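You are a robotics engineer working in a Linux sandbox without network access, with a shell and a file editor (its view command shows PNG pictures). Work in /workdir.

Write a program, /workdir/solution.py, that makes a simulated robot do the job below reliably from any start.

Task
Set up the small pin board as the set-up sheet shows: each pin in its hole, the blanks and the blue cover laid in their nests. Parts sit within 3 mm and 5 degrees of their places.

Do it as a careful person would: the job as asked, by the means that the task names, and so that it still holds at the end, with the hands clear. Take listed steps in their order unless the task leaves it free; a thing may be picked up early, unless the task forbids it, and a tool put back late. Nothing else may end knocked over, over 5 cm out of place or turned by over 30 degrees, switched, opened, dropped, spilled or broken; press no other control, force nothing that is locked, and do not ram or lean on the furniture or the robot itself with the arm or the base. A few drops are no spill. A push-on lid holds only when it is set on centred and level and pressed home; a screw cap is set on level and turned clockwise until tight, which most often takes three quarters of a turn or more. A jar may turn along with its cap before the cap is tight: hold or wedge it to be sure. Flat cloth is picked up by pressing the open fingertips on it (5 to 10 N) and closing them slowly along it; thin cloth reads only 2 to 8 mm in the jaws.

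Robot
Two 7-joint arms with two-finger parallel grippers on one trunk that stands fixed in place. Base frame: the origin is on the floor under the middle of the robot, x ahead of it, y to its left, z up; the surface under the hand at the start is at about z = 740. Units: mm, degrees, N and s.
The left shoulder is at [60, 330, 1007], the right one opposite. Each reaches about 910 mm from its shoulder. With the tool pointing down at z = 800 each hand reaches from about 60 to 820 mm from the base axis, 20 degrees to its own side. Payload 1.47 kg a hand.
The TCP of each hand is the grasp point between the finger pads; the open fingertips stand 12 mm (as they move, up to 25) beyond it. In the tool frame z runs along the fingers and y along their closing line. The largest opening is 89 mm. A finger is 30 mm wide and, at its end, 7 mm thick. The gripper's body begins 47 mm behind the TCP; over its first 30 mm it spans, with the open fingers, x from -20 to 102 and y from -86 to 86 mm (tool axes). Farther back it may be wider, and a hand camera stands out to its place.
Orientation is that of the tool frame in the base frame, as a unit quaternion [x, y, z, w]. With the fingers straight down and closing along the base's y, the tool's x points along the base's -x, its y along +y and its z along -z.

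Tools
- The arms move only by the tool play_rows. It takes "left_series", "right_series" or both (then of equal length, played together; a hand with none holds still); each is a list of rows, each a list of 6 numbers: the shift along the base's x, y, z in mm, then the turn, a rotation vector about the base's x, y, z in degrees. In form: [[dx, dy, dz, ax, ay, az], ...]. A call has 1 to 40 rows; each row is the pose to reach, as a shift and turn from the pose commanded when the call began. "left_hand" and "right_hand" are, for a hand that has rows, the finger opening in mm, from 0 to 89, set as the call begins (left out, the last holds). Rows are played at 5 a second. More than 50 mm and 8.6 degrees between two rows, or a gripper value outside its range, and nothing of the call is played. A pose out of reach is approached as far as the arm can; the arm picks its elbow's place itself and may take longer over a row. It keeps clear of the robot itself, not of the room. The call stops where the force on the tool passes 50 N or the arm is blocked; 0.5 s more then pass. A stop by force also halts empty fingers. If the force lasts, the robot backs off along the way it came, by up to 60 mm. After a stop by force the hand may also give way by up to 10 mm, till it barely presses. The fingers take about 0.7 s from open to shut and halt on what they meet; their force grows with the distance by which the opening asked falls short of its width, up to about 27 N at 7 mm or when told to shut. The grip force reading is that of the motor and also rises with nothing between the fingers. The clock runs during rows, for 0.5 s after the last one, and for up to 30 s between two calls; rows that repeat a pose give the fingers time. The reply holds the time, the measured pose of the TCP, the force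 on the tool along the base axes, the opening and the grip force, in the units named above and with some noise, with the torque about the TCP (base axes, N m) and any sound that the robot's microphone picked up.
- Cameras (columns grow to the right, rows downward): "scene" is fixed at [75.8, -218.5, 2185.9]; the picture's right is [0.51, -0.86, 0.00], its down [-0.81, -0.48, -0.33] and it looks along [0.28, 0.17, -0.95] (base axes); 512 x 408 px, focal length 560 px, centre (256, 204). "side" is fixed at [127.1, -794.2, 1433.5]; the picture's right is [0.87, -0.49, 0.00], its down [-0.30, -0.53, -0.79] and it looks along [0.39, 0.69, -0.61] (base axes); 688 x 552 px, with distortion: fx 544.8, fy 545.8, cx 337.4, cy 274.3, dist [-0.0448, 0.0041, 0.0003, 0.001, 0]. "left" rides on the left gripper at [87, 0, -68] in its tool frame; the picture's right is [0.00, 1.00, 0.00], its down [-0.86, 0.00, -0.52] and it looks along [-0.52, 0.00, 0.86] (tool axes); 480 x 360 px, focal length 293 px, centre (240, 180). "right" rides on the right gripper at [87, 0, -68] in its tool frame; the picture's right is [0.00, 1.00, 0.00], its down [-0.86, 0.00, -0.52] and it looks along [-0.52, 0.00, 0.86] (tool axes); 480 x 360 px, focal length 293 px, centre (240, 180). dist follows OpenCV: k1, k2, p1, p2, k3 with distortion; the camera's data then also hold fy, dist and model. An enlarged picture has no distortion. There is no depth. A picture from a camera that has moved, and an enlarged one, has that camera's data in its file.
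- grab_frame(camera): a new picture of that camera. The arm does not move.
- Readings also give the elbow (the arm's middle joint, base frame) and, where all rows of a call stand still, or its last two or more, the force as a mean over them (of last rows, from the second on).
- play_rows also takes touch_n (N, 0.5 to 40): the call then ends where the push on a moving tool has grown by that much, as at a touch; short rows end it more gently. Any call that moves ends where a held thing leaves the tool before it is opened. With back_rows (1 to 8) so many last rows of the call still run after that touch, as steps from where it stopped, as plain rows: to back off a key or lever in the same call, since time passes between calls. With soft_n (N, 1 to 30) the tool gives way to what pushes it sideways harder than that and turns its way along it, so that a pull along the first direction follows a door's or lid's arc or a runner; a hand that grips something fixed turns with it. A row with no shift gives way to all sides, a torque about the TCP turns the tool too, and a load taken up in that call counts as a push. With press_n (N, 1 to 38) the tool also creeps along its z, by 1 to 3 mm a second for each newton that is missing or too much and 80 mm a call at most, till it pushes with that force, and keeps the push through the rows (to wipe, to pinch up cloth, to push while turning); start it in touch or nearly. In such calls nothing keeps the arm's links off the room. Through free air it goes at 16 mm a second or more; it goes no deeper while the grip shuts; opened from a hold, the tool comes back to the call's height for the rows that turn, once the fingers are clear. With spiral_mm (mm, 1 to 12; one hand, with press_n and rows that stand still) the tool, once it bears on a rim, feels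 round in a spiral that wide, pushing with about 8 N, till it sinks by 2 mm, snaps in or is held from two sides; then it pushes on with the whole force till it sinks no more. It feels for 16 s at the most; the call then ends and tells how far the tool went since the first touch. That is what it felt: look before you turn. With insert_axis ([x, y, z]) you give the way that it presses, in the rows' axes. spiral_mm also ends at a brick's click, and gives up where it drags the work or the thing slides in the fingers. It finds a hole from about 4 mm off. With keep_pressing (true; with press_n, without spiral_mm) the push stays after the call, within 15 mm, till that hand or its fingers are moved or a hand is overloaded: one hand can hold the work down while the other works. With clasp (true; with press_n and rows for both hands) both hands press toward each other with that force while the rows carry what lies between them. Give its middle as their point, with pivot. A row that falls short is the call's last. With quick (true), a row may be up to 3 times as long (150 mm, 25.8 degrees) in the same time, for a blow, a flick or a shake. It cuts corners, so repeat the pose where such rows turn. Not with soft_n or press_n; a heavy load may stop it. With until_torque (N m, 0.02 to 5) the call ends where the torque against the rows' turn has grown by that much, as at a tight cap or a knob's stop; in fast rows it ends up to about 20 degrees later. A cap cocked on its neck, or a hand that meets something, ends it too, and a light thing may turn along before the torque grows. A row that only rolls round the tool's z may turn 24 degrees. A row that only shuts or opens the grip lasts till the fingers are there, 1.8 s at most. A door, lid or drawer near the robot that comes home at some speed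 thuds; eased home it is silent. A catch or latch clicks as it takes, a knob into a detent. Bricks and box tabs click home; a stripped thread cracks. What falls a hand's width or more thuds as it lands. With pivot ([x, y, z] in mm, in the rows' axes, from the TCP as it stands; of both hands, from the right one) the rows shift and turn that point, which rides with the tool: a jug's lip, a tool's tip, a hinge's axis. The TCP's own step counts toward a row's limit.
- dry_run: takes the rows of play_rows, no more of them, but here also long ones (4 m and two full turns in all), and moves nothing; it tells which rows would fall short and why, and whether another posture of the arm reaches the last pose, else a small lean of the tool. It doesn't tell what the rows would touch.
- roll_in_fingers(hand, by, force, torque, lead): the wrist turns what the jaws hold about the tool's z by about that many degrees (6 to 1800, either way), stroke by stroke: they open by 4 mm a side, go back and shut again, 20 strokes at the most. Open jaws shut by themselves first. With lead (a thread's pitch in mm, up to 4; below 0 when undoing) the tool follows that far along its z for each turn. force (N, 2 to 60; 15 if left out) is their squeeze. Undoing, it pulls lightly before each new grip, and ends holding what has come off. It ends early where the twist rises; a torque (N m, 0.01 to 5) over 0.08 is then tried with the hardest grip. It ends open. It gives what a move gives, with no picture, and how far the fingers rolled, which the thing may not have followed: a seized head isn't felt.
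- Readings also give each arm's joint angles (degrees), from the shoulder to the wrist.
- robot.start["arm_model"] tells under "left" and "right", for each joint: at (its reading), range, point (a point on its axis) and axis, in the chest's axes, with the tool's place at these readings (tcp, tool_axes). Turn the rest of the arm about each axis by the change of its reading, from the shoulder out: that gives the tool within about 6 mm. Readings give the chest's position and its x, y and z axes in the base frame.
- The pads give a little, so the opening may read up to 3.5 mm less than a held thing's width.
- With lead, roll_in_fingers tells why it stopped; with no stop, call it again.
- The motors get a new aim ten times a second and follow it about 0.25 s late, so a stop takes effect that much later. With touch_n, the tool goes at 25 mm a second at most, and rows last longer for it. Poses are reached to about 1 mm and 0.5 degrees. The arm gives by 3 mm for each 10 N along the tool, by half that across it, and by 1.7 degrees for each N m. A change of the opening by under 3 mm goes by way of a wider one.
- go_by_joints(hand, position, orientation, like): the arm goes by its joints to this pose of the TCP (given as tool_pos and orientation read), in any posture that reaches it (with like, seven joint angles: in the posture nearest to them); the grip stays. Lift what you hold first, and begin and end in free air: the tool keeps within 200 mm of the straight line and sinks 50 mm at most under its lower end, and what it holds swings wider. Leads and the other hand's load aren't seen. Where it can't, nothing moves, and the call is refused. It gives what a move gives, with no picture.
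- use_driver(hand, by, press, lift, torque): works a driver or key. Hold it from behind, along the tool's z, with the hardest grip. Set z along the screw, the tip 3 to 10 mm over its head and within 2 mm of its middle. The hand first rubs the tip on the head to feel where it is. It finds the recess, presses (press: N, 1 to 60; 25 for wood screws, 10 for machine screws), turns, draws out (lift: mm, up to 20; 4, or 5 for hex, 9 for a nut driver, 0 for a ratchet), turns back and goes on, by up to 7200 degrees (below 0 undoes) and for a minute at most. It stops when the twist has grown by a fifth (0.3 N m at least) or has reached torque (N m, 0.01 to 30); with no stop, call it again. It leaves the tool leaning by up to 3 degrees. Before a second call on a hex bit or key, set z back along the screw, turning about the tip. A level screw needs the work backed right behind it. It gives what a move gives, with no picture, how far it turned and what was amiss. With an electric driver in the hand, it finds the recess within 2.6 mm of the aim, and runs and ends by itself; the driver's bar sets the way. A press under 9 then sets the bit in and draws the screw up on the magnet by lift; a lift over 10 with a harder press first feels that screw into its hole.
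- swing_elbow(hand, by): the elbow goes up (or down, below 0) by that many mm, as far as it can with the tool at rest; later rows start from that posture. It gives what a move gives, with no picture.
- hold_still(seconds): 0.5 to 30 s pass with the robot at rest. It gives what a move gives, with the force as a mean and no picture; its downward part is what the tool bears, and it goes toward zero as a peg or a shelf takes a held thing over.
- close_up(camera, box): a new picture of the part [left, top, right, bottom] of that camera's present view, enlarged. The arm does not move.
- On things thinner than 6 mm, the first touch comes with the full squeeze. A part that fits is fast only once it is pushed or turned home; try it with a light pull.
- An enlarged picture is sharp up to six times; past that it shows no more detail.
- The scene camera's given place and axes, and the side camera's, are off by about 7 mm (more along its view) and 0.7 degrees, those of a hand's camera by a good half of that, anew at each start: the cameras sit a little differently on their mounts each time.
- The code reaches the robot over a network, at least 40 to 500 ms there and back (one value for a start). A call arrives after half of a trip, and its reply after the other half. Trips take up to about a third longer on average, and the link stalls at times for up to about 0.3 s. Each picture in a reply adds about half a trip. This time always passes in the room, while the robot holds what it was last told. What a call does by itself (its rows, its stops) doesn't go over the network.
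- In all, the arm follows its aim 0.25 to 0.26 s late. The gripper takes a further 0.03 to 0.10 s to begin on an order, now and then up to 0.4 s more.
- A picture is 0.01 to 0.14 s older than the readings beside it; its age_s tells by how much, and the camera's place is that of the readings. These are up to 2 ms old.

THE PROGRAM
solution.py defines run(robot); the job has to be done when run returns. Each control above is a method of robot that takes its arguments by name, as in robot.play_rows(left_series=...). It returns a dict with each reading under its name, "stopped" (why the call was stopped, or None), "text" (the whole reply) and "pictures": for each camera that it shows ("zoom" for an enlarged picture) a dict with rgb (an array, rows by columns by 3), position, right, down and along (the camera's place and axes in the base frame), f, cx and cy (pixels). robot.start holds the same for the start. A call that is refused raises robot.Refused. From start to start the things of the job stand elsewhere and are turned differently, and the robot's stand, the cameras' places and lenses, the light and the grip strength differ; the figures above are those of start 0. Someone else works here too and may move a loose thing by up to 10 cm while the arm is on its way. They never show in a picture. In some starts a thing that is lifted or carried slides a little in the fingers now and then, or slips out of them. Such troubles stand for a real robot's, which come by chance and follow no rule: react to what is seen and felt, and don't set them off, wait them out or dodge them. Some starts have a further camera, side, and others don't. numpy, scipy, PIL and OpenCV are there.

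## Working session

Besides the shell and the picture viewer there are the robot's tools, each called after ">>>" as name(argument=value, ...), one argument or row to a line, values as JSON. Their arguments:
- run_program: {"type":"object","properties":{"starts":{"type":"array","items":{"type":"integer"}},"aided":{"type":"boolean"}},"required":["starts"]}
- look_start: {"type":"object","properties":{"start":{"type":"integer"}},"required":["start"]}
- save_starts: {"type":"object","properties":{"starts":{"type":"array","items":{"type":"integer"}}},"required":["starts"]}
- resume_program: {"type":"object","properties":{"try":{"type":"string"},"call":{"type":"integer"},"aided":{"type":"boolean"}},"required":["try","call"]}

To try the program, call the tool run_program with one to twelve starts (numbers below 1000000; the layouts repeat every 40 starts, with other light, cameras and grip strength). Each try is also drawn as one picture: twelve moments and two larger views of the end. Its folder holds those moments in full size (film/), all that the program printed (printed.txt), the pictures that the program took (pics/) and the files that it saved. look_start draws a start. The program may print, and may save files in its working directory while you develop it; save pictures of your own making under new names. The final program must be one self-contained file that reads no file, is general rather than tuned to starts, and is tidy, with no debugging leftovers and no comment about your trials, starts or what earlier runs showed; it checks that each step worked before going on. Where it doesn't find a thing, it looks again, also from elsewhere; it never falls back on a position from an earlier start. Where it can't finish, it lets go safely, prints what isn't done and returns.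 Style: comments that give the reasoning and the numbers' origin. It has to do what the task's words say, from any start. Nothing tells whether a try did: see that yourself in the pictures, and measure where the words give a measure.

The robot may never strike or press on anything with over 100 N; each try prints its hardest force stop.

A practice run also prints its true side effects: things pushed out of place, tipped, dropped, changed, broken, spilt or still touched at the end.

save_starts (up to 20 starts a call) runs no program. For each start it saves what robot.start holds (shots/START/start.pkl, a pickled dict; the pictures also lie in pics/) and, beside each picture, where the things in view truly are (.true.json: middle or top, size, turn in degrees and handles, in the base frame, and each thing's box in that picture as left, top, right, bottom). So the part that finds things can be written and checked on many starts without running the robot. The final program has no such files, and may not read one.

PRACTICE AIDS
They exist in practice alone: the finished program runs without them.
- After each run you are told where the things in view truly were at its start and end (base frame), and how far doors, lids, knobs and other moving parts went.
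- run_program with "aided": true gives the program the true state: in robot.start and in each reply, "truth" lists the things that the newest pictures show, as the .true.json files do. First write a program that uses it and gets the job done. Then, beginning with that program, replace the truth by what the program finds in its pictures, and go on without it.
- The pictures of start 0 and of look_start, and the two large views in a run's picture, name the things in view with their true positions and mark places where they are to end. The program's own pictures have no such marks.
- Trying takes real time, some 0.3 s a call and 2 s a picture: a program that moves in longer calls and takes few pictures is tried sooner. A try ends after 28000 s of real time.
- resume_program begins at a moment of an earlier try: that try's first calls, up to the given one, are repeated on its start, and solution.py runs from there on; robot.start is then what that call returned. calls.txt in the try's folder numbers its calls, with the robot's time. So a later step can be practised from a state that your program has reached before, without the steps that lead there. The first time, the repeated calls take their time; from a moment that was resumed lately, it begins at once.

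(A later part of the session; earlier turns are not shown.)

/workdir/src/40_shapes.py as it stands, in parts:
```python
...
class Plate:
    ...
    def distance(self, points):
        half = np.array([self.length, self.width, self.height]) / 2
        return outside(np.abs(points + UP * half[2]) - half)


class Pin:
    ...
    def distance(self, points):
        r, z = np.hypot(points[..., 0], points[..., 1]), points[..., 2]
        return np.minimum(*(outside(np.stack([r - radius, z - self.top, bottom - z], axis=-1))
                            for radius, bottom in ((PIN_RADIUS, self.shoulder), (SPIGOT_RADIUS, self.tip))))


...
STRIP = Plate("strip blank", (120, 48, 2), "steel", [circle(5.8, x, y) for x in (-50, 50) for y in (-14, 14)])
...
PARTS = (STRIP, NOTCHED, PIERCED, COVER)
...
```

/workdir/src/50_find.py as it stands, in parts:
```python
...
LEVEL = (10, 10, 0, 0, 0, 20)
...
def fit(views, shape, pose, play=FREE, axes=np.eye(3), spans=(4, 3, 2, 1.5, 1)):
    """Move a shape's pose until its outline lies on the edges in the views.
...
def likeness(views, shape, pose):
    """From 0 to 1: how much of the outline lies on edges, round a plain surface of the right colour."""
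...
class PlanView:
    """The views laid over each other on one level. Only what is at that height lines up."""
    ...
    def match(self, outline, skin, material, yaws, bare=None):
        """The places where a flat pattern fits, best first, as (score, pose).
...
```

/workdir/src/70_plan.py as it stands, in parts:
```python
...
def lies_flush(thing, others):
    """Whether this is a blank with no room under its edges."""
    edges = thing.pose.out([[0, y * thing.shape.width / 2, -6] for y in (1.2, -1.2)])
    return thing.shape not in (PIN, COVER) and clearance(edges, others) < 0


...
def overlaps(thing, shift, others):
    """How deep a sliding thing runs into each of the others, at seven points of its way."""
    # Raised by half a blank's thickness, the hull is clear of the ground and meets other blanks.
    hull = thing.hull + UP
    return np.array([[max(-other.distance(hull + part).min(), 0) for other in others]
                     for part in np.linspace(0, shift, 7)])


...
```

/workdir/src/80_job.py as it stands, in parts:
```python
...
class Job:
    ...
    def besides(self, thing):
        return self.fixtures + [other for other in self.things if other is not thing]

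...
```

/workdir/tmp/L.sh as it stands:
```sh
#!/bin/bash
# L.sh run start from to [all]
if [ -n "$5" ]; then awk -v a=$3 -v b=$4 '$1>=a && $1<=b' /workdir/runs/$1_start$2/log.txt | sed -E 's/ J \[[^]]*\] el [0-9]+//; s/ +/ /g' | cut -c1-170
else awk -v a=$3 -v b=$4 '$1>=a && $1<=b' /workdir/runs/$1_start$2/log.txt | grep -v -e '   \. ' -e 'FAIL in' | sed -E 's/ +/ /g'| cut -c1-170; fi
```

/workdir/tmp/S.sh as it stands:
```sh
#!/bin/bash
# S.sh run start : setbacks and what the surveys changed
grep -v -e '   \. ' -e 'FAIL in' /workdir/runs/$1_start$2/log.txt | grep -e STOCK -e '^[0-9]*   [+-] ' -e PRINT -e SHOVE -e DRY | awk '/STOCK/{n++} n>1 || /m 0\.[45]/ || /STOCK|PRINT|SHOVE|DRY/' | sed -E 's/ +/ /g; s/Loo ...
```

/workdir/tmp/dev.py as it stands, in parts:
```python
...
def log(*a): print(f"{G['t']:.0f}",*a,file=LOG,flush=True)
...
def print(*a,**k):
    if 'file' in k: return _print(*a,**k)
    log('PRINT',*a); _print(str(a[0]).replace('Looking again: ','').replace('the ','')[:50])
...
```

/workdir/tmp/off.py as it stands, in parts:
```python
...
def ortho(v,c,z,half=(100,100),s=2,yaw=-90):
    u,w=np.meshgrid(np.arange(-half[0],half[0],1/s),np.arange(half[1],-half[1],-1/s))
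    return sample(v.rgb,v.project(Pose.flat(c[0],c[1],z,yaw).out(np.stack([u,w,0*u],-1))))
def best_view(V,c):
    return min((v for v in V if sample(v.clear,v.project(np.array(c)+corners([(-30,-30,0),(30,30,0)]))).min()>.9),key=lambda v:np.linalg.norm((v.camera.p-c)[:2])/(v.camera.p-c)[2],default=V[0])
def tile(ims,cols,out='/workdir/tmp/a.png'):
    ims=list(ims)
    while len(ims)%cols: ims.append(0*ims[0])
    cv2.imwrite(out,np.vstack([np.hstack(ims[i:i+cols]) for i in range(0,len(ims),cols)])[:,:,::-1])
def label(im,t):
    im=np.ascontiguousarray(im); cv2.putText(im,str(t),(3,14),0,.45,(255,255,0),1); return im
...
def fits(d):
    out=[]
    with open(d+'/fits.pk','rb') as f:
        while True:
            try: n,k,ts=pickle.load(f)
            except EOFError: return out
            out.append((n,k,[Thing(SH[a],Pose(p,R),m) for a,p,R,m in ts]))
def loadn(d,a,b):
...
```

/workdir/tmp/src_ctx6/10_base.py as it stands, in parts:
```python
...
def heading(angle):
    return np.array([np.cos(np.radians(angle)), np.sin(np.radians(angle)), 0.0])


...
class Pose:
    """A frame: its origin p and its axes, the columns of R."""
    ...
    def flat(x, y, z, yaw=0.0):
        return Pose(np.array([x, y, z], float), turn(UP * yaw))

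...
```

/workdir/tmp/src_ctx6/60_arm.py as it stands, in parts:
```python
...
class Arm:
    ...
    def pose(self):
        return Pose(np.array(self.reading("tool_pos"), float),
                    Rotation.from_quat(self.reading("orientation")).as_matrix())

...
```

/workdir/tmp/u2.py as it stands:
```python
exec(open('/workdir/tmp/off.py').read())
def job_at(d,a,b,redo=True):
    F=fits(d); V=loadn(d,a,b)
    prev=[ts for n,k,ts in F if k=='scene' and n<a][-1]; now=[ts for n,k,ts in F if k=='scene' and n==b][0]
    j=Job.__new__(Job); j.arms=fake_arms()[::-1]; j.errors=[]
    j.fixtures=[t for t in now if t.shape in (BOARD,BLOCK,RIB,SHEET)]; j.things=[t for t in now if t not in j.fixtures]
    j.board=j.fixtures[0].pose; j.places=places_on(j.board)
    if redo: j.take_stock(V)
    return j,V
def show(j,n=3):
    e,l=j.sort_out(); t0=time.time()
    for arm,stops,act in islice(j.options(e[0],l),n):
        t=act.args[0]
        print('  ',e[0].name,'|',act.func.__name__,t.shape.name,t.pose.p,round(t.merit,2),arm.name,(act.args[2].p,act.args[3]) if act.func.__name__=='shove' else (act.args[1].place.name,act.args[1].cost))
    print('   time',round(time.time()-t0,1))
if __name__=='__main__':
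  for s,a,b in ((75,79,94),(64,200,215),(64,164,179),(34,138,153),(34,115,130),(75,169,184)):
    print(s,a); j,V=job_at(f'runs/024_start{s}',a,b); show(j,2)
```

>>> run_program(
  starts=[74,104,106,115,42,48,52,55,58],
  aided=true,
)

```text
start 74: the program ran to its end; ended at 1313 s after 784 calls; force stops 0; side effects: none; picture: runs/026_start74/film.png
truly, at the start (base frame, mm): nest pin middle [322.0, 472.0, 771.0], turned -66.0 degrees; nest pin middle [293.0, 13.0, 771.0], turned 21.0 degrees; nest pin middle [369.0, 481.0, 771.0], turned -1.0 degrees; nest pin middle [561.0, 239.0, 771.0], turned -178.0 degrees; nest pin middle [319.0, 191.0, 771.0], turned -118.0 degrees; nest pin middle [314.0, 79.0, 771.0], turned 66.0 degrees; nest pin middle [421.0, 489.0, 771.0], turned -66.0 degrees; nest pin middle [621.0, 149.0, 771.0], turned -53.0 degrees; nest pin middle [571.0, 423.0, 771.0], turned 57.0 degrees; nest pin middle [262.0, 364.0, 771.0], turned -6.0 degrees; nest pin middle [362.0, 200.0, 771.0], turned -167.0 degrees; strip blank middle [363.0, -287.0, 761.0], turned -112.0 degrees; strip blank middle [511.0, -347.0, 761.0], turned -112.0 degrees; notched blank middle [437.0, -317.0, 761.0], turned -112.0 degrees; notched blank middle [585.0, -377.0, 761.0], turned -112.0 degrees; pierced blank middle [626.0, 294.0, 761.0], turned -92.0 degrees
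truly, at the end (base frame, mm): nest pin middle [411.0, 160.0, 778.0], turned -62.0 degrees; nest pin middle [539.0, -32.0, 778.0], turned 26.0 degrees; nest pin middle [571.0, 64.0, 778.0], turned -23.0 degrees; nest pin middle [443.0, 128.0, 778.0], turned -172.0 degrees; nest pin middle [571.0, -128.0, 778.0], turned -112.0 degrees; nest pin middle [571.0, -64.0, 778.0], turned 51.0 degrees; nest pin middle [571.0, 128.0, 778.0], turned -129.0 degrees; nest pin middle [443.0, 64.0, 778.0], turned -38.0 degrees; nest pin middle [539.0, 160.0, 778.0], turned 52.0 degrees; nest pin middle [411.0, -128.0, 778.0], turned -6.0 degrees; nest pin middle [411.0, -32.0, 778.0], turned -168.0 degrees; strip blank middle [539.0, 92.0, 763.0], turned 90.0 degrees; strip blank middle [537.0, 92.0, 761.0], turned -88.0 degrees; notched blank middle [539.0, -92.0, 761.0], turned -90.0 degrees; notched blank middle [539.0, -92.0, 763.0], turned -90.0 degrees; pierced blank middle [410.0, -80.0, 761.0], turned -90.0 degrees
pin slipped out of fingers
pin is not where it was
strip blank slipped out of fingers
strip blank is not where it was
strip blank slipped out of fingers
The board is set up.

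start 104: the program ran to its end; ended at 1832 s after 967 calls; force stops 1, the hardest at 55 N; side effects: none; picture: runs/026_start104/film.png
truly, at the start (base frame, mm): nest pin middle [351.0, -31.0, 771.0], turned -28.0 degrees; nest pin middle [537.0, 260.0, 771.0], turned -86.0 degrees; nest pin middle [657.0, 25.0, 771.0], turned 67.0 degrees; nest pin middle [475.0, 336.0, 771.0], turned -60.0 degrees; nest pin middle [492.0, 250.0, 771.0], turned 3.0 degrees; nest pin middle [436.0, 22.0, 767.0], turned -7.0 degrees; nest pin middle [339.0, -304.0, 771.0], turned 3.0 degrees; nest pin middle [345.0, -194.0, 771.0], turned -70.0 degrees; nest pin middle [320.0, 149.0, 771.0], turned -132.0 degrees; nest pin middle [514.0, 22.0, 748.0], turned 24.0 degrees; nest pin middle [558.0, 42.0, 748.0], turned -91.0 degrees; strip blank middle [340.0, -460.0, 761.0], turned -93.0 degrees; strip blank middle [499.0, -470.0, 761.0], turned -93.0 degrees; notched blank middle [419.0, -465.0, 761.0], turned -93.0 degrees; notched blank middle [579.0, -474.0, 761.0], turned -93.0 degrees; pierced blank middle [646.0, 140.0, 761.0], turned -81.0 degrees
truly, at the end (base frame, mm): nest pin middle [621.0, -328.0, 778.0], turned -23.0 degrees; nest pin middle [621.0, -136.0, 778.0], turned -100.0 degrees; nest pin middle [493.0, -72.0, 778.0], turned 52.0 degrees; nest pin middle [621.0, -72.0, 778.0], turned -54.0 degrees; nest pin middle [461.0, -40.0, 778.0], turned -27.0 degrees; nest pin middle [589.0, -40.0, 778.0], turned -79.0 degrees; nest pin middle [589.0, -232.0, 778.0], turned 2.0 degrees; nest pin middle [621.0, -264.0, 778.0], turned -70.0 degrees; nest pin middle [493.0, -136.0, 778.0], turned -137.0 degrees; nest pin middle [461.0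, -328.0, 778.0], turned 101.0 degrees; nest pin middle [461.0, -232.0, 778.0], turned -56.0 degrees; strip blank middle [589.0, -109.0, 761.0], turned 89.0 degrees; strip blank middle [589.0, -108.0, 763.0], turned -90.0 degrees; notched blank middle [419.0, -438.0, 766.0], turned -89.0 degrees; notched blank middle [588.0, -293.0, 761.0], turned -90.0 degrees; pierced blank middle [646.0, 140.0, 761.0], turned -81.0 degrees
strip blank slipped out of fingers
strip blank slipped out of fingers
strip blank slipped out of fingers
strip blank slipped out of fingers
no way found to place second strip blank
no way found to place second strip blank
no way found to place second strip blank
notched blank is not where it was
notched blank is not where it was
notched blank is not where it was
notched blank is not where it was
Not done: second notched blank, pierced blank, blu

start 106: the program ran to its end; ended at 1611 s after 973 calls; force stops 0; side effects: none; picture: runs/026_start106/film.png
truly, at the start (base frame, mm): nest pin middle [425.0, -40.0, 778.0], turned -118.0 degrees; nest pin middle [403.0, 24.0, 748.0], turned 4.0 degrees; nest pin middle [275.0, -184.0, 771.0], turned 0.0 degrees; nest pin middle [249.0, -99.0, 771.0], turned -129.0 degrees; nest pin middle [260.0, -40.0, 771.0], turned -18.0 degrees; nest pin middle [308.0, 260.0, 771.0], turned -48.0 degrees; nest pin middle [591.0, 166.0, 771.0], turned -56.0 degrees; nest pin middle [603.0, -61.0, 771.0], turned 1.0 degrees; nest pin middle [596.0, -8.0, 771.0], turned -145.0 degrees; nest pin middle [498.0, 261.0, 771.0], turned 175.0 degrees; nest pin middle [562.0, 238.0, 771.0], turned 83.0 degrees; strip blank middle [293.0, -513.0, 761.0], turned -103.0 degrees; strip blank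 middle [449.0, -548.0, 761.0], turned -103.0 degrees; notched blank middle [371.0, -531.0, 761.0], turned -103.0 degrees; notched blank middle [527.0, -566.0, 761.0], turned -103.0 degrees; pierced blank middle [526.0, 96.0, 761.0], turned -88.0 degrees
truly, at the end (base frame, mm): nest pin middle [361.0, -232.0, 778.0], turned -112.0 degrees; nest pin middle [361.0, -328.0, 778.0], turned 154.0 degrees; nest pin middle [489.0, -232.0, 778.0], turned 1.0 degrees; nest pin middle [521.0, -264.0, 778.0], turned -135.0 degrees; nest pin middle [521.0, -328.0, 778.0], turned -29.0 degrees; nest pin middle [361.0, -40.0, 778.0], turned -48.0 degrees; nest pin middle [521.0, -136.0, 778.0], turned -49.0 degrees; nest pin middle [393.0, -136.0, 778.0], turned -5.0 degrees; nest pin middle [393.0, -72.0, 778.0], turned -145.0 degrees; nest pin middle [521.0, -72.0, 778.0], turned 169.0 degrees; nest pin middle [489.0, -40.0, 778.0], turned 89.0 degrees; strip blank middle [488.0, -109.0, 761.0], turned 92.0 degrees; strip blank middle [489.0, -109.0, 763.0], turned 90.0 degrees; notched blank middle [489.0, -292.0, 763.0], turned -90.0 degrees; notched blank middle [489.0, -292.0, 761.0], turned -90.0 degrees; pierced blank middle [361.0, -280.0, 761.0], turned -90.0 degrees
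strip blank slipped out of fingers
strip blank slipped out of fingers
strip blank slipped out of fingers
strip blank slipped out of fingers
strip blank slipped out of fingers
fingers missed notched blank
no way found to place second notched blank
The board is set up.

start 115: the program ran to its end; ended at 1313 s after 789 calls; force stops 0; side effects: none; picture: runs/026_start115/film.png
truly, at the start (base frame, mm): nest pin middle [584.0, 140.0, 771.0], turned -140.0 degrees; nest pin middle [388.0, 48.0, 771.0], turned -20.0 degrees; nest pin middle [590.0, 189.0, 771.0], turned 55.0 degrees; nest pin middle [415.0, 94.0, 771.0], turned -79.0 degrees; nest pin middle [729.0, 217.0, 771.0], turned 90.0 degrees; nest pin middle [371.0, 233.0, 771.0], turned -55.0 degrees; nest pin middle [744.0, 67.0, 771.0], turned -32.0 degrees; nest pin middle [419.0, 354.0, 771.0], turned -66.0 degrees; nest pin middle [752.0, 161.0, 771.0], turned -41.0 degrees; nest pin middle [505.0, 372.0, 771.0], turned -151.0 degrees; nest pin middle [682.0, 345.0, 771.0], turned 21.0 degrees; strip blank middle [421.0, -363.0, 761.0], turned -116.0 degrees; strip blank middle [565.0, -433.0, 761.0], turned -116.0 degrees; notched blank middle [493.0, -398.0, 761.0], turned -116.0 degrees; notched blank middle [637.0, -468.0, 761.0], turned -116.0 degrees; pierced blank middle [670.0, 225.0, 761.0], turned -89.0 degrees
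truly, at the end (base frame, mm): nest pin middle [511.0, -132.0, 778.0], turned -165.0 degrees; nest pin middle [639.0, -132.0, 778.0], turned -14.0 degrees; nest pin middle [511.0, -228.0, 778.0], turned 13.0 degrees; nest pin middle [671.0, -164.0, 778.0], turned -72.0 degrees; nest pin middle [671.0, 28.0, 778.0], turned 96.0 degrees; nest pin middle [671.0, -228.0, 778.0], turned -55.0 degrees; nest pin middle [543.0, 28.0, 778.0], turned -27.0 degrees; nest pin middle [543.0, -36.0, 778.0], turned -66.0 degrees; nest pin middle [671.0, -36.0, 778.0], turned -36.0 degrees; nest pin middle [511.0, 60.0, 778.0], turned -172.0 degrees; nest pin middle [639.0, 60.0, 778.0], turned 27.0 degrees; strip blank middle [638.0, -8.0, 761.0], turned 90.0 degrees; strip blank middle [638.0, -8.0, 763.0], turned -90.0 degrees; notched blank middle [639.0, -193.0, 761.0], turned -90.0 degrees; notched blank middle [639.0, -192.0, 763.0], turned -90.0 degrees; pierced blank middle [512.0, -180.0, 761.0], turned -90.0 degrees
pin slipped out of fingers
strip blank slipped out of fingers
strip blank slipped out of fingers
strip blank slipped out of fingers
fingers missed strip blank
strip blank slipped out of fingers
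The board is set up.

start 42: the program ran to its end; ended at 1211 s after 777 calls; force stops 0; side effects: none; picture: runs/026_start42/film.png
truly, at the start (base frame, mm): nest pin middle [368.0, 32.0, 771.0], turned -168.0 degrees; nest pin middle [404.0, 58.0, 771.0], turned -94.0 degrees; nest pin middle [521.0, 258.0, 771.0], turned -84.0 degrees; nest pin middle [696.0, -29.0, 771.0], turned 111.0 degrees; nest pin middle [389.0, -97.0, 771.0], turned 80.0 degrees; nest pin middle [334.0, -16.0, 771.0], turned 148.0 degrees; nest pin middle [619.0, 291.0, 771.0], turned 82.0 degrees; nest pin middle [385.0, -159.0, 771.0], turned 50.0 degrees; nest pin middle [344.0, -63.0, 771.0], turned 5.0 degrees; nest pin middle [425.0, 308.0, 771.0], turned 175.0 degrees; nest pin middle [387.0, 326.0, 771.0], turned -5.0 degrees; strip blank middle [357.0, -473.0, 761.0], turned -76.0 degrees; strip blank middle [512.0, -435.0, 761.0], turned -76.0 degrees; notched blank middle [435.0, -454.0, 761.0], turned -76.0 degrees; notched blank middle [590.0, -416.0, 761.0], turned -76.0 degrees; pierced blank middle [639.0, 153.0, 761.0], turned -91.0 degrees
truly, at the end (base frame, mm): nest pin middle [461.0, -278.0, 778.0], turned -169.0 degrees; nest pin middle [493.0, -86.0, 778.0], turned -98.0 degrees; nest pin middle [621.0, -22.0, 778.0], turned -84.0 degrees; nest pin middle [493.0, -22.0, 778.0], turned 108.0 degrees; nest pin middle [621.0, -278.0, 778.0], turned 86.0 degrees; nest pin middle [461.0, -182.0, 778.0], turned 141.0 degrees; nest pin middle [589.0, 10.0, 778.0], turned 79.0 degrees; nest pin middle [589.0, -183.0, 778.0], turned 56.0 degrees; nest pin middle [621.0, -214.0, 778.0], turned 11.0 degrees; nest pin middle [621.0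, -86.0, 778.0], turned 174.0 degrees; nest pin middle [461.0, 10.0, 778.0], turned -14.0 degrees; strip blank middle [377.0, -470.0, 758.0], turned -76.0 degrees; strip blank middle [590.0, -57.0, 761.0], turned 90.0 degrees; notched blank middle [417.0, -458.0, 758.0], turned -75.0 degrees; notched blank middle [590.0, -416.0, 761.0], turned -76.0 degrees; pierced blank middle [639.0, 153.0, 761.0], turned -91.0 degrees
strip blank is not where it was
strip blank slipped out of fingers
no way found to place second strip blank
no way found to place second strip blank
no way found to place second strip blank
no way found to place second strip blank
no way found to place second strip blank
no way found to place second strip blank
no way found to place second strip blank
no way found to place second strip blank
no way found to place second strip blank
Not done: second strip blank, notched blank, secon

start 48: the program ran to its end; ended at 1460 s after 854 calls; force stops 0; side effects: none; picture: runs/026_start48/film.png
truly, at the start (base frame, mm): nest pin middle [266.0, -90.0, 771.0], turned 141.0 degrees; nest pin middle [312.0, 26.0, 771.0], turned 3.0 degrees; nest pin middle [437.0, 428.0, 771.0], turned -130.0 degrees; nest pin middle [637.0, -42.0, 771.0], turned 45.0 degrees; nest pin middle [270.0, 298.0, 771.0], turned 111.0 degrees; nest pin middle [353.0, 377.0, 771.0], turned -1.0 degrees; nest pin middle [544.0, 337.0, 771.0], turned -45.0 degrees; nest pin middle [496.0, 117.0, 771.0], turned -177.0 degrees; nest pin middle [483.0, 301.0, 771.0], turned 109.0 degrees; nest pin middle [615.0, 60.0, 771.0], turned 143.0 degrees; nest pin middle [315.0, 69.0, 771.0], turned -88.0 degrees; strip blank middle [374.0, -383.0, 761.0],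 turned -104.0 degrees; strip blank middle [529.0, -422.0, 761.0], turned -104.0 degrees; notched blank middle [452.0, -403.0, 761.0], turned -104.0 degrees; notched blank middle [607.0, -442.0, 761.0], turned -104.0 degrees; pierced blank middle [575.0, 244.0, 761.0], turned -80.0 degrees
truly, at the end (base frame, mm): nest pin middle [539.0, -132.0, 778.0], turned 136.0 degrees; nest pin middle [571.0, -164.0, 778.0], turned -8.0 degrees; nest pin middle [539.0, 60.0, 778.0], turned -123.0 degrees; nest pin middle [443.0, -36.0, 778.0], turned 45.0 degrees; nest pin middle [443.0, 28.0, 778.0], turned 108.0 degrees; nest pin middle [571.0, -36.0, 778.0], turned -1.0 degrees; nest pin middle [571.0, 28.0, 778.0], turned -39.0 degrees; nest pin middle [411.0, -132.0, 778.0], turned -178.0 degrees; nest pin middle [411.0, 60.0, 778.0], turned 100.0 degrees; nest pin middle [411.0, -228.0, 778.0], turned 138.0 degrees; nest pin middle [571.0, -228.0, 778.0], turned -81.0 degrees; strip blank middle [526.0, -10.0, 763.0], turned 92.0 degrees; strip blank middle [539.0, -9.0, 761.0], turned -90.0 degrees; notched blank middle [452.0, -403.0, 761.0], turned -104.0 degrees; notched blank middle [607.0, -442.0, 761.0], turned -104.0 degrees; pierced blank middle [575.0, 244.0, 761.0], turned -80.0 degrees
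pin slipped out of fingers
strip blank slipped out of fingers
fingers missed strip blank
strip blank slipped out of fingers
strip blank is not where it was
strip blank slipped out of fingers
strip blank slipped out of fingers
no way found to place second strip blank
no way found to place second strip blank
no way found to place second strip blank
no way found to place second strip blank
Not done: second strip blank, notched blank, secon

start 52: the program ran to its end; ended at 1739 s after 857 calls; force stops 0; side effects: none; picture: runs/026_start52/film.png
truly, at the start (base frame, mm): nest pin middle [394.0, 84.0, 771.0], turned 136.0 degrees; nest pin middle [543.0, 46.0, 778.0], turned -151.0 degrees; nest pin middle [565.0, 340.0, 771.0], turned 8.0 degrees; nest pin middle [392.0, -124.0, 771.0], turned 161.0 degrees; nest pin middle [436.0, 390.0, 771.0], turned -159.0 degrees; nest pin middle [517.0, 155.0, 771.0], turned 119.0 degrees; nest pin middle [415.0, -38.0, 771.0], turned 145.0 degrees; nest pin middle [369.0, 172.0, 771.0], turned 177.0 degrees; nest pin middle [598.0, 379.0, 771.0], turned -124.0 degrees; nest pin middle [435.0, 24.0, 771.0], turned 28.0 degrees; nest pin middle [737.0, 132.0, 771.0], turned -7.0 degrees; strip blank middle [403.0, -415.0, 761.0], turned -74.0 degrees; strip blank middle [556.0, -370.0, 761.0], turned -74.0 degrees; notched blank middle [479.0, -393.0, 761.0], turned -74.0 degrees; notched blank middle [633.0, -348.0, 761.0], turned -74.0 degrees; pierced blank middle [679.0, 303.0, 761.0], turned -88.0 degrees
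truly, at the end (base frame, mm): nest pin middle [511.0, -82.0, 778.0], turned 137.0 degrees; nest pin middle [543.0, 78.0, 778.0], turned -150.0 degrees; nest pin middle [671.0, 78.0, 778.0], turned 2.0 degrees; nest pin middle [639.0, -82.0, 778.0], turned 156.0 degrees; nest pin middle [511.0, 110.0, 778.0], turned -169.0 degrees; nest pin middle [511.0, -178.0, 778.0], turned 93.0 degrees; nest pin middle [671.0, -114.0, 778.0], turned 139.0 degrees; nest pin middle [543.0, 14.0, 778.0], turned 176.0 degrees; nest pin middle [639.0, 110.0, 778.0], turned -131.0 degrees; nest pin middle [671.0, -178.0, 778.0], turned 34.0 degrees; nest pin middle [671.0, 14.0, 778.0], turned -11.0 degrees; strip blank middle [639.0, 41.0, 761.0], turned 90.0 degrees; strip blank middle [562.0, -297.0, 744.0], turned 28.0 degrees; notched blank middle [479.0, -393.0, 761.0], turned -74.0 degrees; notched blank middle [632.0, -349.0, 761.0], turned -74.0 degrees; pierced blank middle [679.0, 303.0, 761.0], turned -88.0 degrees
pin slipped out of fingers
strip blank slipped out of fingers
strip blank slipped out of fingers
strip blank slipped out of fingers
no way found to place second strip blank
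no way found to place second strip blank
no way found to place second strip blank
no way found to place second strip blank
no way found to place second strip blank
no way found to place second strip blank
no way found to place second strip blank
Not done: second strip blank, notched blank, secon

start 55: the program ran to its end; ended at 1518 s after 945 calls; force stops 0; side effects: none; picture: runs/026_start55/film.png
truly, at the start (base frame, mm): nest pin middle [293.0, 91.0, 771.0], turned -54.0 degrees; nest pin middle [417.0, 331.0, 771.0], turned 23.0 degrees; nest pin middle [286.0, 358.0, 771.0], turned -30.0 degrees; nest pin middle [276.0, 141.0, 771.0], turned -153.0 degrees; nest pin middle [476.0, 406.0, 771.0], turned 34.0 degrees; nest pin middle [278.0, 47.0, 771.0], turned -114.0 degrees; nest pin middle [537.0, 167.0, 771.0], turned 73.0 degrees; nest pin middle [280.0, 197.0, 771.0], turned 121.0 degrees; nest pin middle [326.0, -83.0, 771.0], turned 166.0 degrees; nest pin middle [538.0, 116.0, 771.0], turned 42.0 degrees; nest pin middle [336.0, 53.0, 771.0], turned 109.0 degrees; strip blank middle [386.0, -495.0, 761.0], turned -74.0 degrees; strip blank middle [540.0, -450.0, 761.0], turned -74.0 degrees; notched blank middle [463.0, -473.0, 761.0], turned -74.0 degrees; notched blank middle [616.0, -428.0, 761.0], turned -74.0 degrees; pierced blank middle [619.0, 224.0, 761.0], turned -105.0 degrees
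truly, at the end (base frame, mm): nest pin middle [411.0, -228.0, 778.0], turned -60.0 degrees; nest pin middle [539.0, -132.0, 778.0], turned 62.0 degrees; nest pin middle [571.0, 28.0, 778.0], turned -27.0 degrees; nest pin middle [443.0, -36.0, 778.0], turned -160.0 degrees; nest pin middle [539.0, 60.0, 778.0], turned 33.0 degrees; nest pin middle [571.0, -228.0, 778.0], turned -115.0 degrees; nest pin middle [571.0, -36.0, 778.0], turned 79.0 degrees; nest pin middle [443.0, 28.0, 778.0], turned 115.0 degrees; nest pin middle [571.0, -164.0, 778.0], turned 173.0 degrees; nest pin middle [411.0, 60.0, 778.0], turned 43.0 degrees; nest pin middle [411.0, -132.0, 778.0], turned 103.0 degrees; strip blank middle [539.0, -11.0, 761.0], turned 90.0 degrees; strip blank middle [539.0, -10.0, 763.0], turned 90.0 degrees; notched blank middle [538.0, -192.0, 763.0], turned -90.0 degrees; notched blank middle [539.0, -193.0, 761.0], turned -90.0 degrees; pierced blank middle [411.0, -181.0, 761.0], turned 90.0 degrees
pin slipped out of fingers
pin slipped out of fingers
strip blank slipped out of fingers
strip blank slipped out of fingers
strip blank slipped out of fingers
strip blank slipped out of fingers
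strip blank slipped out of fingers
The board is set up.

start 58: the program ran to its end; ended at 1378 s after 746 calls; force stops 0; side effects: none; picture: runs/026_start58/film.png
truly, at the start (base frame, mm): nest pin middle [643.0, 62.0, 771.0], turned 167.0 degrees; nest pin middle [395.0, 16.0, 771.0], turned 28.0 degrees; nest pin middle [398.0, -80.0, 771.0], turned 61.0 degrees; nest pin middle [475.0, 335.0, 771.0], turned 153.0 degrees; nest pin middle [386.0, -38.0, 771.0], turned 23.0 degrees; nest pin middle [364.0, 197.0, 771.0], turned 96.0 degrees; nest pin middle [736.0, 11.0, 771.0], turned -28.0 degrees; nest pin middle [607.0, 76.0, 771.0], turned 101.0 degrees; nest pin middle [603.0, 303.0, 771.0], turned -98.0 degrees; nest pin middle [421.0, 118.0, 778.0], turned -32.0 degrees; nest pin middle [643.0, 265.0, 771.0], turned 75.0 degrees; strip blank middle [409.0, -455.0, 761.0], turned -99.0 degrees; strip blank middle [567.0, -480.0, 761.0], turned -99.0 degrees; notched blank middle [488.0, -467.0, 761.0], turned -99.0 degrees; notched blank middle [646.0, -492.0, 761.0], turned -99.0 degrees; pierced blank middle [711.0, 188.0, 761.0], turned -92.0 degrees
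truly, at the end (base frame, mm): nest pin middle [543.0, -22.0, 778.0], turned 167.0 degrees; nest pin middle [671.0, -278.0, 778.0], turned 22.0 degrees; nest pin middle [639.0, -182.0, 778.0], turned 71.0 degrees; nest pin middle [671.0, -86.0, 778.0], turned 138.0 degrees; nest pin middle [671.0, -214.0, 778.0], turned 28.0 degrees; nest pin middle [511.0, -278.0, 778.0], turned 89.0 degrees; nest pin middle [511.0, 10.0, 778.0], turned -33.0 degrees; nest pin middle [543.0, -86.0, 778.0], turned 96.0 degrees; nest pin middle [639.0, 10.0, 778.0], turned -91.0 degrees; nest pin middle [511.0, -182.0, 778.0], turned -31.0 degrees; nest pin middle [671.0, -22.0, 778.0], turned 52.0 degrees; strip blank middle [638.0, -59.0, 763.0], turned -90.0 degrees; strip blank middle [639.0, -59.0, 761.0], turned -90.0 degrees; notched blank middle [639.0, -243.0, 763.0], turned -91.0 degrees; notched blank middle [638.0, -243.0, 761.0], turned -90.0 degrees; pierced blank middle [511.0, -230.0, 761.0], turned -90.0 degrees
pin slipped out of fingers
no way found to place second notched blank
no way found to place second notched blank
notched blank is not where it was
notched blank is not where it was
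blue cover slipped out of fingers
The board is set up.
```

```bash
cd /workdir; tmp/S.sh 026 48 | tail -12 | head -6; echo; tmp/S.sh 026 58 | sed -n 4,22p; echo; tmp/S.sh 026 42 | sed -n 2,12p;  echo; tmp/S.sh 026 52 | tail -18 | head -6; echo; grep -h -B3 'the force on' runs/026_start104/log.txt | sed -E 's/ J \[[^]]*\] el [0-9]+//; s/ +/ /g' | cut -c1-150;  tmp/S.sh 026 104 | tail -26 | head -18
```

```text
1123 STOCK v 149 164 17 9
1123 + strip blank [ 487.1 -220.9 762. ] tilt 0 yaw 55 m 0.94 err [0.1 0.1 1. ] tilt 0/0
1158 PRINT the strip blank slipped out of the fingers
1208 STOCK v 166 181 16 9
1208 PRINT no way found to place the second strip blank
1281 STOCK v 182 197 16 9

111 + pin [602.7 303.6 771.5] tilt 0 yaw -0 m 0.58 err [-0.3 0.6 0.5] tilt 0/0
111 + pin [475.3 334.7 771.5] tilt 0 yaw 0 m 0.55 err [ 0.3 -0.3 0.5] tilt 0/0
111 + pin [642.8 264.4 771.5] tilt 0 yaw 0 m 0.54 err [-0.2 -0.6 0.5] tilt 0/0
111 + pin [420.3 118.5 777.5] tilt 0 yaw -0 m 0.58 err [-0.7 0.5 -0.5] tilt 0/0
186 PRINT the pin slipped out of the fingers
244 STOCK v 28 43 17 9
244 + pin [641.8 264.2 771.5] tilt 0 yaw -0 m 0.56 err [-0.2 0.2 0.5] tilt 0/0
795 PRINT no way found to place the second notched blank
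853 STOCK v 89 104 16 9
853 PRINT no way found to place the second notched blank
937 STOCK v 105 120 17 9
937 + notched blank [700.7 176.6 764.5] tilt 17 yaw -93 m 0.51 err [ 62.7 419.6 3.5] tilt 17/0
937 SHOVE notched blank [700.7 176.6 764.5] tilt 17 yaw -93 m 0.51 left [10. -0.5 0. ]
974 PRINT the notched blank is not where it was
1030 STOCK v 123 138 17 9
1030 + notched blank [ 634.1 -246.8 774.4] tilt 16 yaw -88 m 0.64 err [ 0.1 -1.8 11.4] tilt 16/0
1072 PRINT the notched blank is not where it was
1127 STOCK v 141 156 17 9
1127 + notched blank [ 634.6 -244.1 762. ] tilt 0 yaw -93 m 0.67 err [ 0.6 0.9 -1. ] tilt 0/0

96 + pin [425.3 308.2 771.5] tilt 0 yaw -0 m 0.58 err [0.3 0.2 0.5] tilt 0/0
537 PRINT the strip blank is not where it was
584 STOCK v 59 74 17 9
584 + strip blank [571.9 -61.3 762. ] tilt 0 yaw 89 m 0.90 err [-0.1 -0.3 1. ] tilt 0/0
592 SHOVE strip blank [571.9 -61.3 762. ] tilt 0 yaw 89 m 0.90 right [18.6 3.9 0. ]
631 PRINT the strip blank slipped out of the fingers
674 STOCK v 78 93 17 9
674 + strip blank [ 377.9 -469.2 759.2] tilt 21 yaw 104 m 0.92 err [0.9 0.8 1.2] tilt 21/22
674 + notched blank [ 417.3 -456.9 760.4] tilt 33 yaw -75 m 0.78 err [0.3 1.1 2.4] tilt 33/30
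674 - notched blank [ 434.7 -453.4 762. ] tilt 0 yaw -76 m 0.31
674 PRINT no way found to place the second strip blank

1044 PRINT the strip blank slipped out of the fingers
1108 STOCK v 113 128 16 9
1108 + strip blank [ 542.9 -293. 756. ] tilt 5 yaw 46 m 0.82 err [-0.1 -0. 1. ] tilt 5/6
1136 SHOVE strip blank [ 542.9 -293. 756. ] tilt 5 yaw 46 m 0.82 right [-0.2 10. 0. ]
1222 PRINT no way found to place the second strip blank
1286 STOCK v 138 153 16 9

1437 . r 3 {'touch_n': 6} [ 417.4 -463.2 794. ] op 0.0 F [-0.6 0. 0.2] 
1439 . r 2 {} [ 417.5 -463.4 795.2] op 0.0 F [-0.2 0. -1. ] 
1441 . r 8 {'press_n': 5} [ 418.2 -463.5 786.3] op 0.0 F [-2.1 -0.1 5.9] 
1447 . r 29 {'press_n': 5} [ 417.3 -405.3 783. ] op 0.0 F [-0.3 -2.1 -1.7] stopped in row 28 (right hand): the force on the tool passed its limit at 5
1186 PRINT no way found to place the second strip blank
1245 STOCK v 135 150 17 9
1245 + strip blank [ 501.9 -455.9 762. ] tilt 0 yaw 148 m 0.77 err [-0.1 0.1 -1. ] tilt 0/0
1245 + notched blank [ 417.9 -476.7 762. ] tilt 0 yaw -90 m 0.90 err [-0.1 0.3 1. ] tilt 0/0
1245 - notched blank [ 419.6 -464.6 762. ] tilt 0 yaw -93 m 0.35
1245 PRINT no way found to place the second strip blank
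1312 STOCK v 151 166 17 9
1312 + strip blank [ 501.6 -455.7 762. ] tilt 0 yaw 149 m 0.81 err [-0.4 0.3 -1. ] tilt 0/0
1323 SHOVE notched blank [ 417.9 -476.7 762. ] tilt 0 yaw -90 m 0.90 right [ 0.2 -22. 0. ]
1342 PRINT no way found to place the second strip blank
1398 STOCK v 169 184 17 9
1398 + strip blank [ 502.3 -466.9 762. ] tilt 0 yaw 158 m 0.73 err [-0.7 0.1 -1. ] tilt 0/0
1428 SHOVE notched blank [ 417.7 -498.4 762. ] tilt 0 yaw -90 m 0.86 right [ 0. 90. 0.]
1452 PRINT the notched blank is not where it was
1509 STOCK v 187 202 17 9
1509 + strip blank [ 503.5 -449.2 762. ] tilt 0 yaw 142 m 0.86 err [-0.5 0.8 1. ] tilt 0/2
1509 + notched blank [ 417.5 -442.4 766.2] tilt 8 yaw -91 m 0.56 err [-0.5 -3.4 0.2] tilt 8/26
1509 - strip blank [ 502.3 -466.9 762. ] tilt 0 yaw 158 m 0.14
```

```bash
cd /workdir && cat > tmp/u1.py <<'E'
exec(open('/workdir/tmp/off.py').read())
ims=[]
for s,a,b,c in ((48,166,181,(526,-10,762)),(42,78,93,(395,-465,757)),(52,113,128,(543,-293,756)),(52,138,153,(562,-297,746)),(104,135,150,(470,-460,762)),(104,187,202,(450,-450,762))):
    V=loadn(f'runs/026_start{s}',a,b); v=best_view(V,c); ims.append(label(ortho(v,c,c[2],(115,115),1.6),s))
tile(ims,3)
E
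python3 tmp/u1.py; tmp/L.sh 026 58 775 795; tmp/L.sh 026 42 515 537;  tmp/L.sh 026 42 612 631 a | tail -5
```

```text
783 held v 87 m 0.80 slid [-0.4 0.4 1.2] [-0.3 -0.1 -0.1] err [ 0.1 -0.3 0.3] tilt 1/1
786 INDUCED
795 inspect v 88 notched blank [ 634.5 -244.5 764. ] tilt 0 yaw -91 m 0.71 moved [-4.4 -2.2 0. ] err [0.5 0.5 1. ] tilt 0/0
795 PRINT Looking again: no way found to place the second notched blank
525 INDUCED
537 PRINT Looking again: the strip blank is not where it was
630 . r 3 {'right_hand': 51.5} [ 386.1 -456. 845.7] op 51.2 F [ 0.4 0. -0.5] 
631 . r 3 {'right_hand': 0.0} [ 385.6 -455.8 845.9] op 0.0 F [ 0.3 -0.2 0.4] 
631 FAIL in transfer the strip blank slipped out of the fingers
631 FAIL in advance the strip blank slipped out of the fingers
631 PRINT Looking again: the strip blank slipped out of the fingers
```

View /workdir/tmp/a.png

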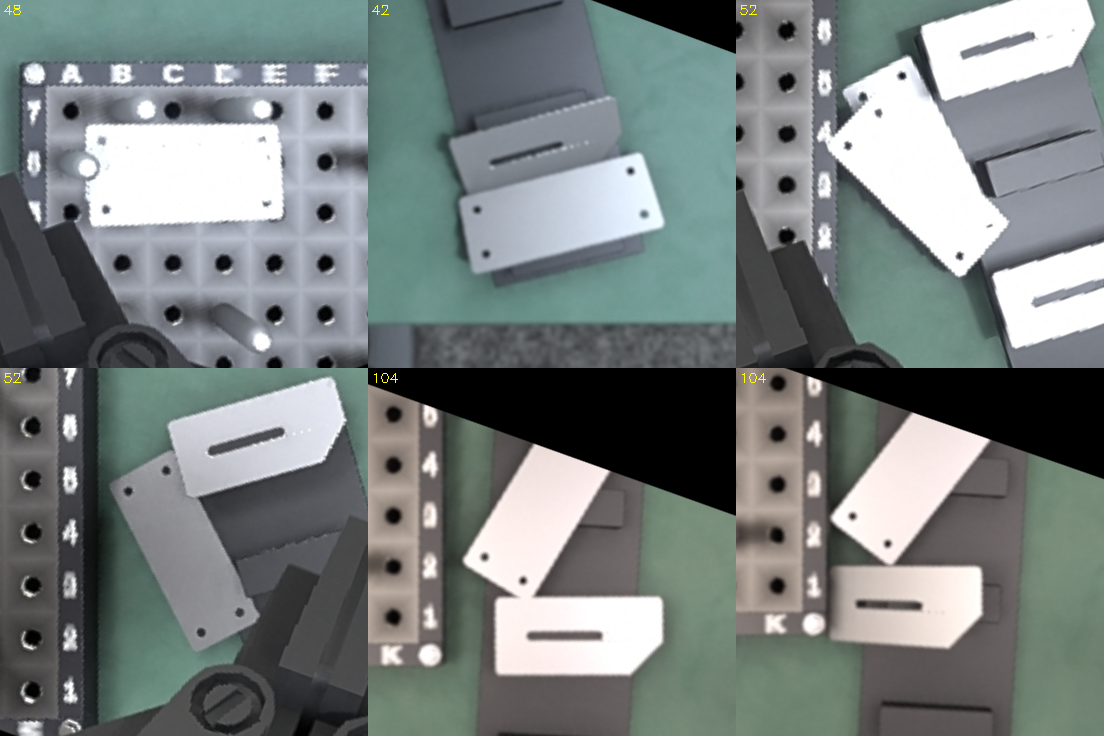

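```bash
cd /workdir && cat > tmp/u5.py <<'E'
exec(open('/workdir/tmp/ds.py').read())
def one(d):
    F=fits(d); o=[]
    L=[(int(a),int(b)) for a,b in re.findall(r'STOCK v (\d+) (\d+)',open(d+'/log.txt').read()) if int(b)-int(a)==15][1:7:2]
    for a,b in L:
        V=loadn(d,a,b); T=[ts for n,k,ts in F if k=='scene' and n==b][0]
        o.append(' '.join(f"{t.shape.name[0]}{'B' if T[0].distance(t.pose.p)<5 else ''}{100*likeness(V,t.shape,t.pose):.0f}" for t in T if t.shape in PARTS))
    return d[-8:]+' '+' | '.join(o)
with Pool(2) as p: print('\n'.join(p.map(one,sorted(glob.glob('runs/026_start*')),1)))
E
python3 tmp/u5.py; cat > tmp/u6.py <<'E'
__name__='x'
exec(open('/workdir/tmp/u2.py').read())
for a in (166,182,198):
    j,V=job_at('runs/026_start48',a,a+15,False)
    print([(t.pose.p,round(likeness(V,STRIP,t.pose),2)) for t in j.things if t.shape is STRIP], 'top',likeness(V,STRIP,fit(V,STRIP,Pose.flat(526,-10,762,92),LEVEL)).round(2),[(round(s,2),p.p[:2]) for s,p in islice(PlanView(V,762).match(STRIP.outline,STRIP.skin,0,range(0,180,4)),12) if abs(p.p[1]+10)<40])
j,V=job_at('runs/026_start42',78,93,False)
t=[t for t in j.things if t.shape is STRIP and t.pose.tilt>5][0]; O=j.besides(t)
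for ang in (0,180):
    d=overlaps(t,90*heading(t.pose.yaw+ang),O); print(d[:,d.max(0)>0].T.round(1),[o.shape.name for o,x in zip(O,d.max(0)) if x>0])
print(lies_flush(t,O))
E
python3 tmp/u6.py
```

```text
start104 p85 s95 n89 b79 s74 n82 | p82 b76 s57 n80 s65 n26 | p84 b80 n83 sB90 n90 s81
start106 p83 n89 b80 s89 n76 s79 | p82 n91 b77 sB82 s89 n73 | p82 b78 sB74 sB77 nB75
start115 p84 s95 n87 n89 b69 sB94 | p82 s95 n89 n89 b71 sB93 | p84 n90 n92 b71 sB88 s76
_start42 p82 n89 b81 sB84 s92 n78 | p81 n91 b75 sB86 n80 s95 | p85 n91 b77 sB88 n82 s95
_start48 p82 s96 n92 n91 b80 sB96 | p79 n92 n91 b78 sB69 sB80 | p79 n93 n91 b80 sB87 sB94
_start52 p83 s96 n91 n91 b80 | p82 n88 n90 b78 s82 | p83 n89 n91 b80 sB82
_start55 p82 s96 s96 n92 n91 b80 | p82 s96 n91 n90 b77 sB95 | p84 s94 n91 n92 b79 sB95
_start58 p83 b73 sB82 sB87 nB49 | p81 b75 sB80 sB84 nB49 n64 | sB82 sB88 nB82 nB81 pB73 b76
_start74 p84 s97 s97 n93 n92 b79 | p82 n92 n80 b79 sB89 s77
[(array([538.41,  -8.53, 762.  ]), np.float64(0.54))] top 0.62 [(0.53, array([526., -10.])), (0.49, array([539.5,  -8.5])), (0.47, array([479.5, -19. ])), (0.42, array([478.,  14.]))]
[(array([538.41,  -8.53, 762.  ]), np.float64(0.5))] top 0.63 [(0.54, array([526., -10.])), (0.47, array([538. ,  -8.5])), (0.47, array([479.5, -19. ]))]
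[(array([538.41,  -8.53, 762.  ]), np.float64(0.55))] top 0.62 [(0.5, array([526., -10.])), (0.48, array([538. ,  -8.5])), (0.46, array([478., -19.])), (0.43, array([476.5,  14. ]))]
[] []
[] []
False
```

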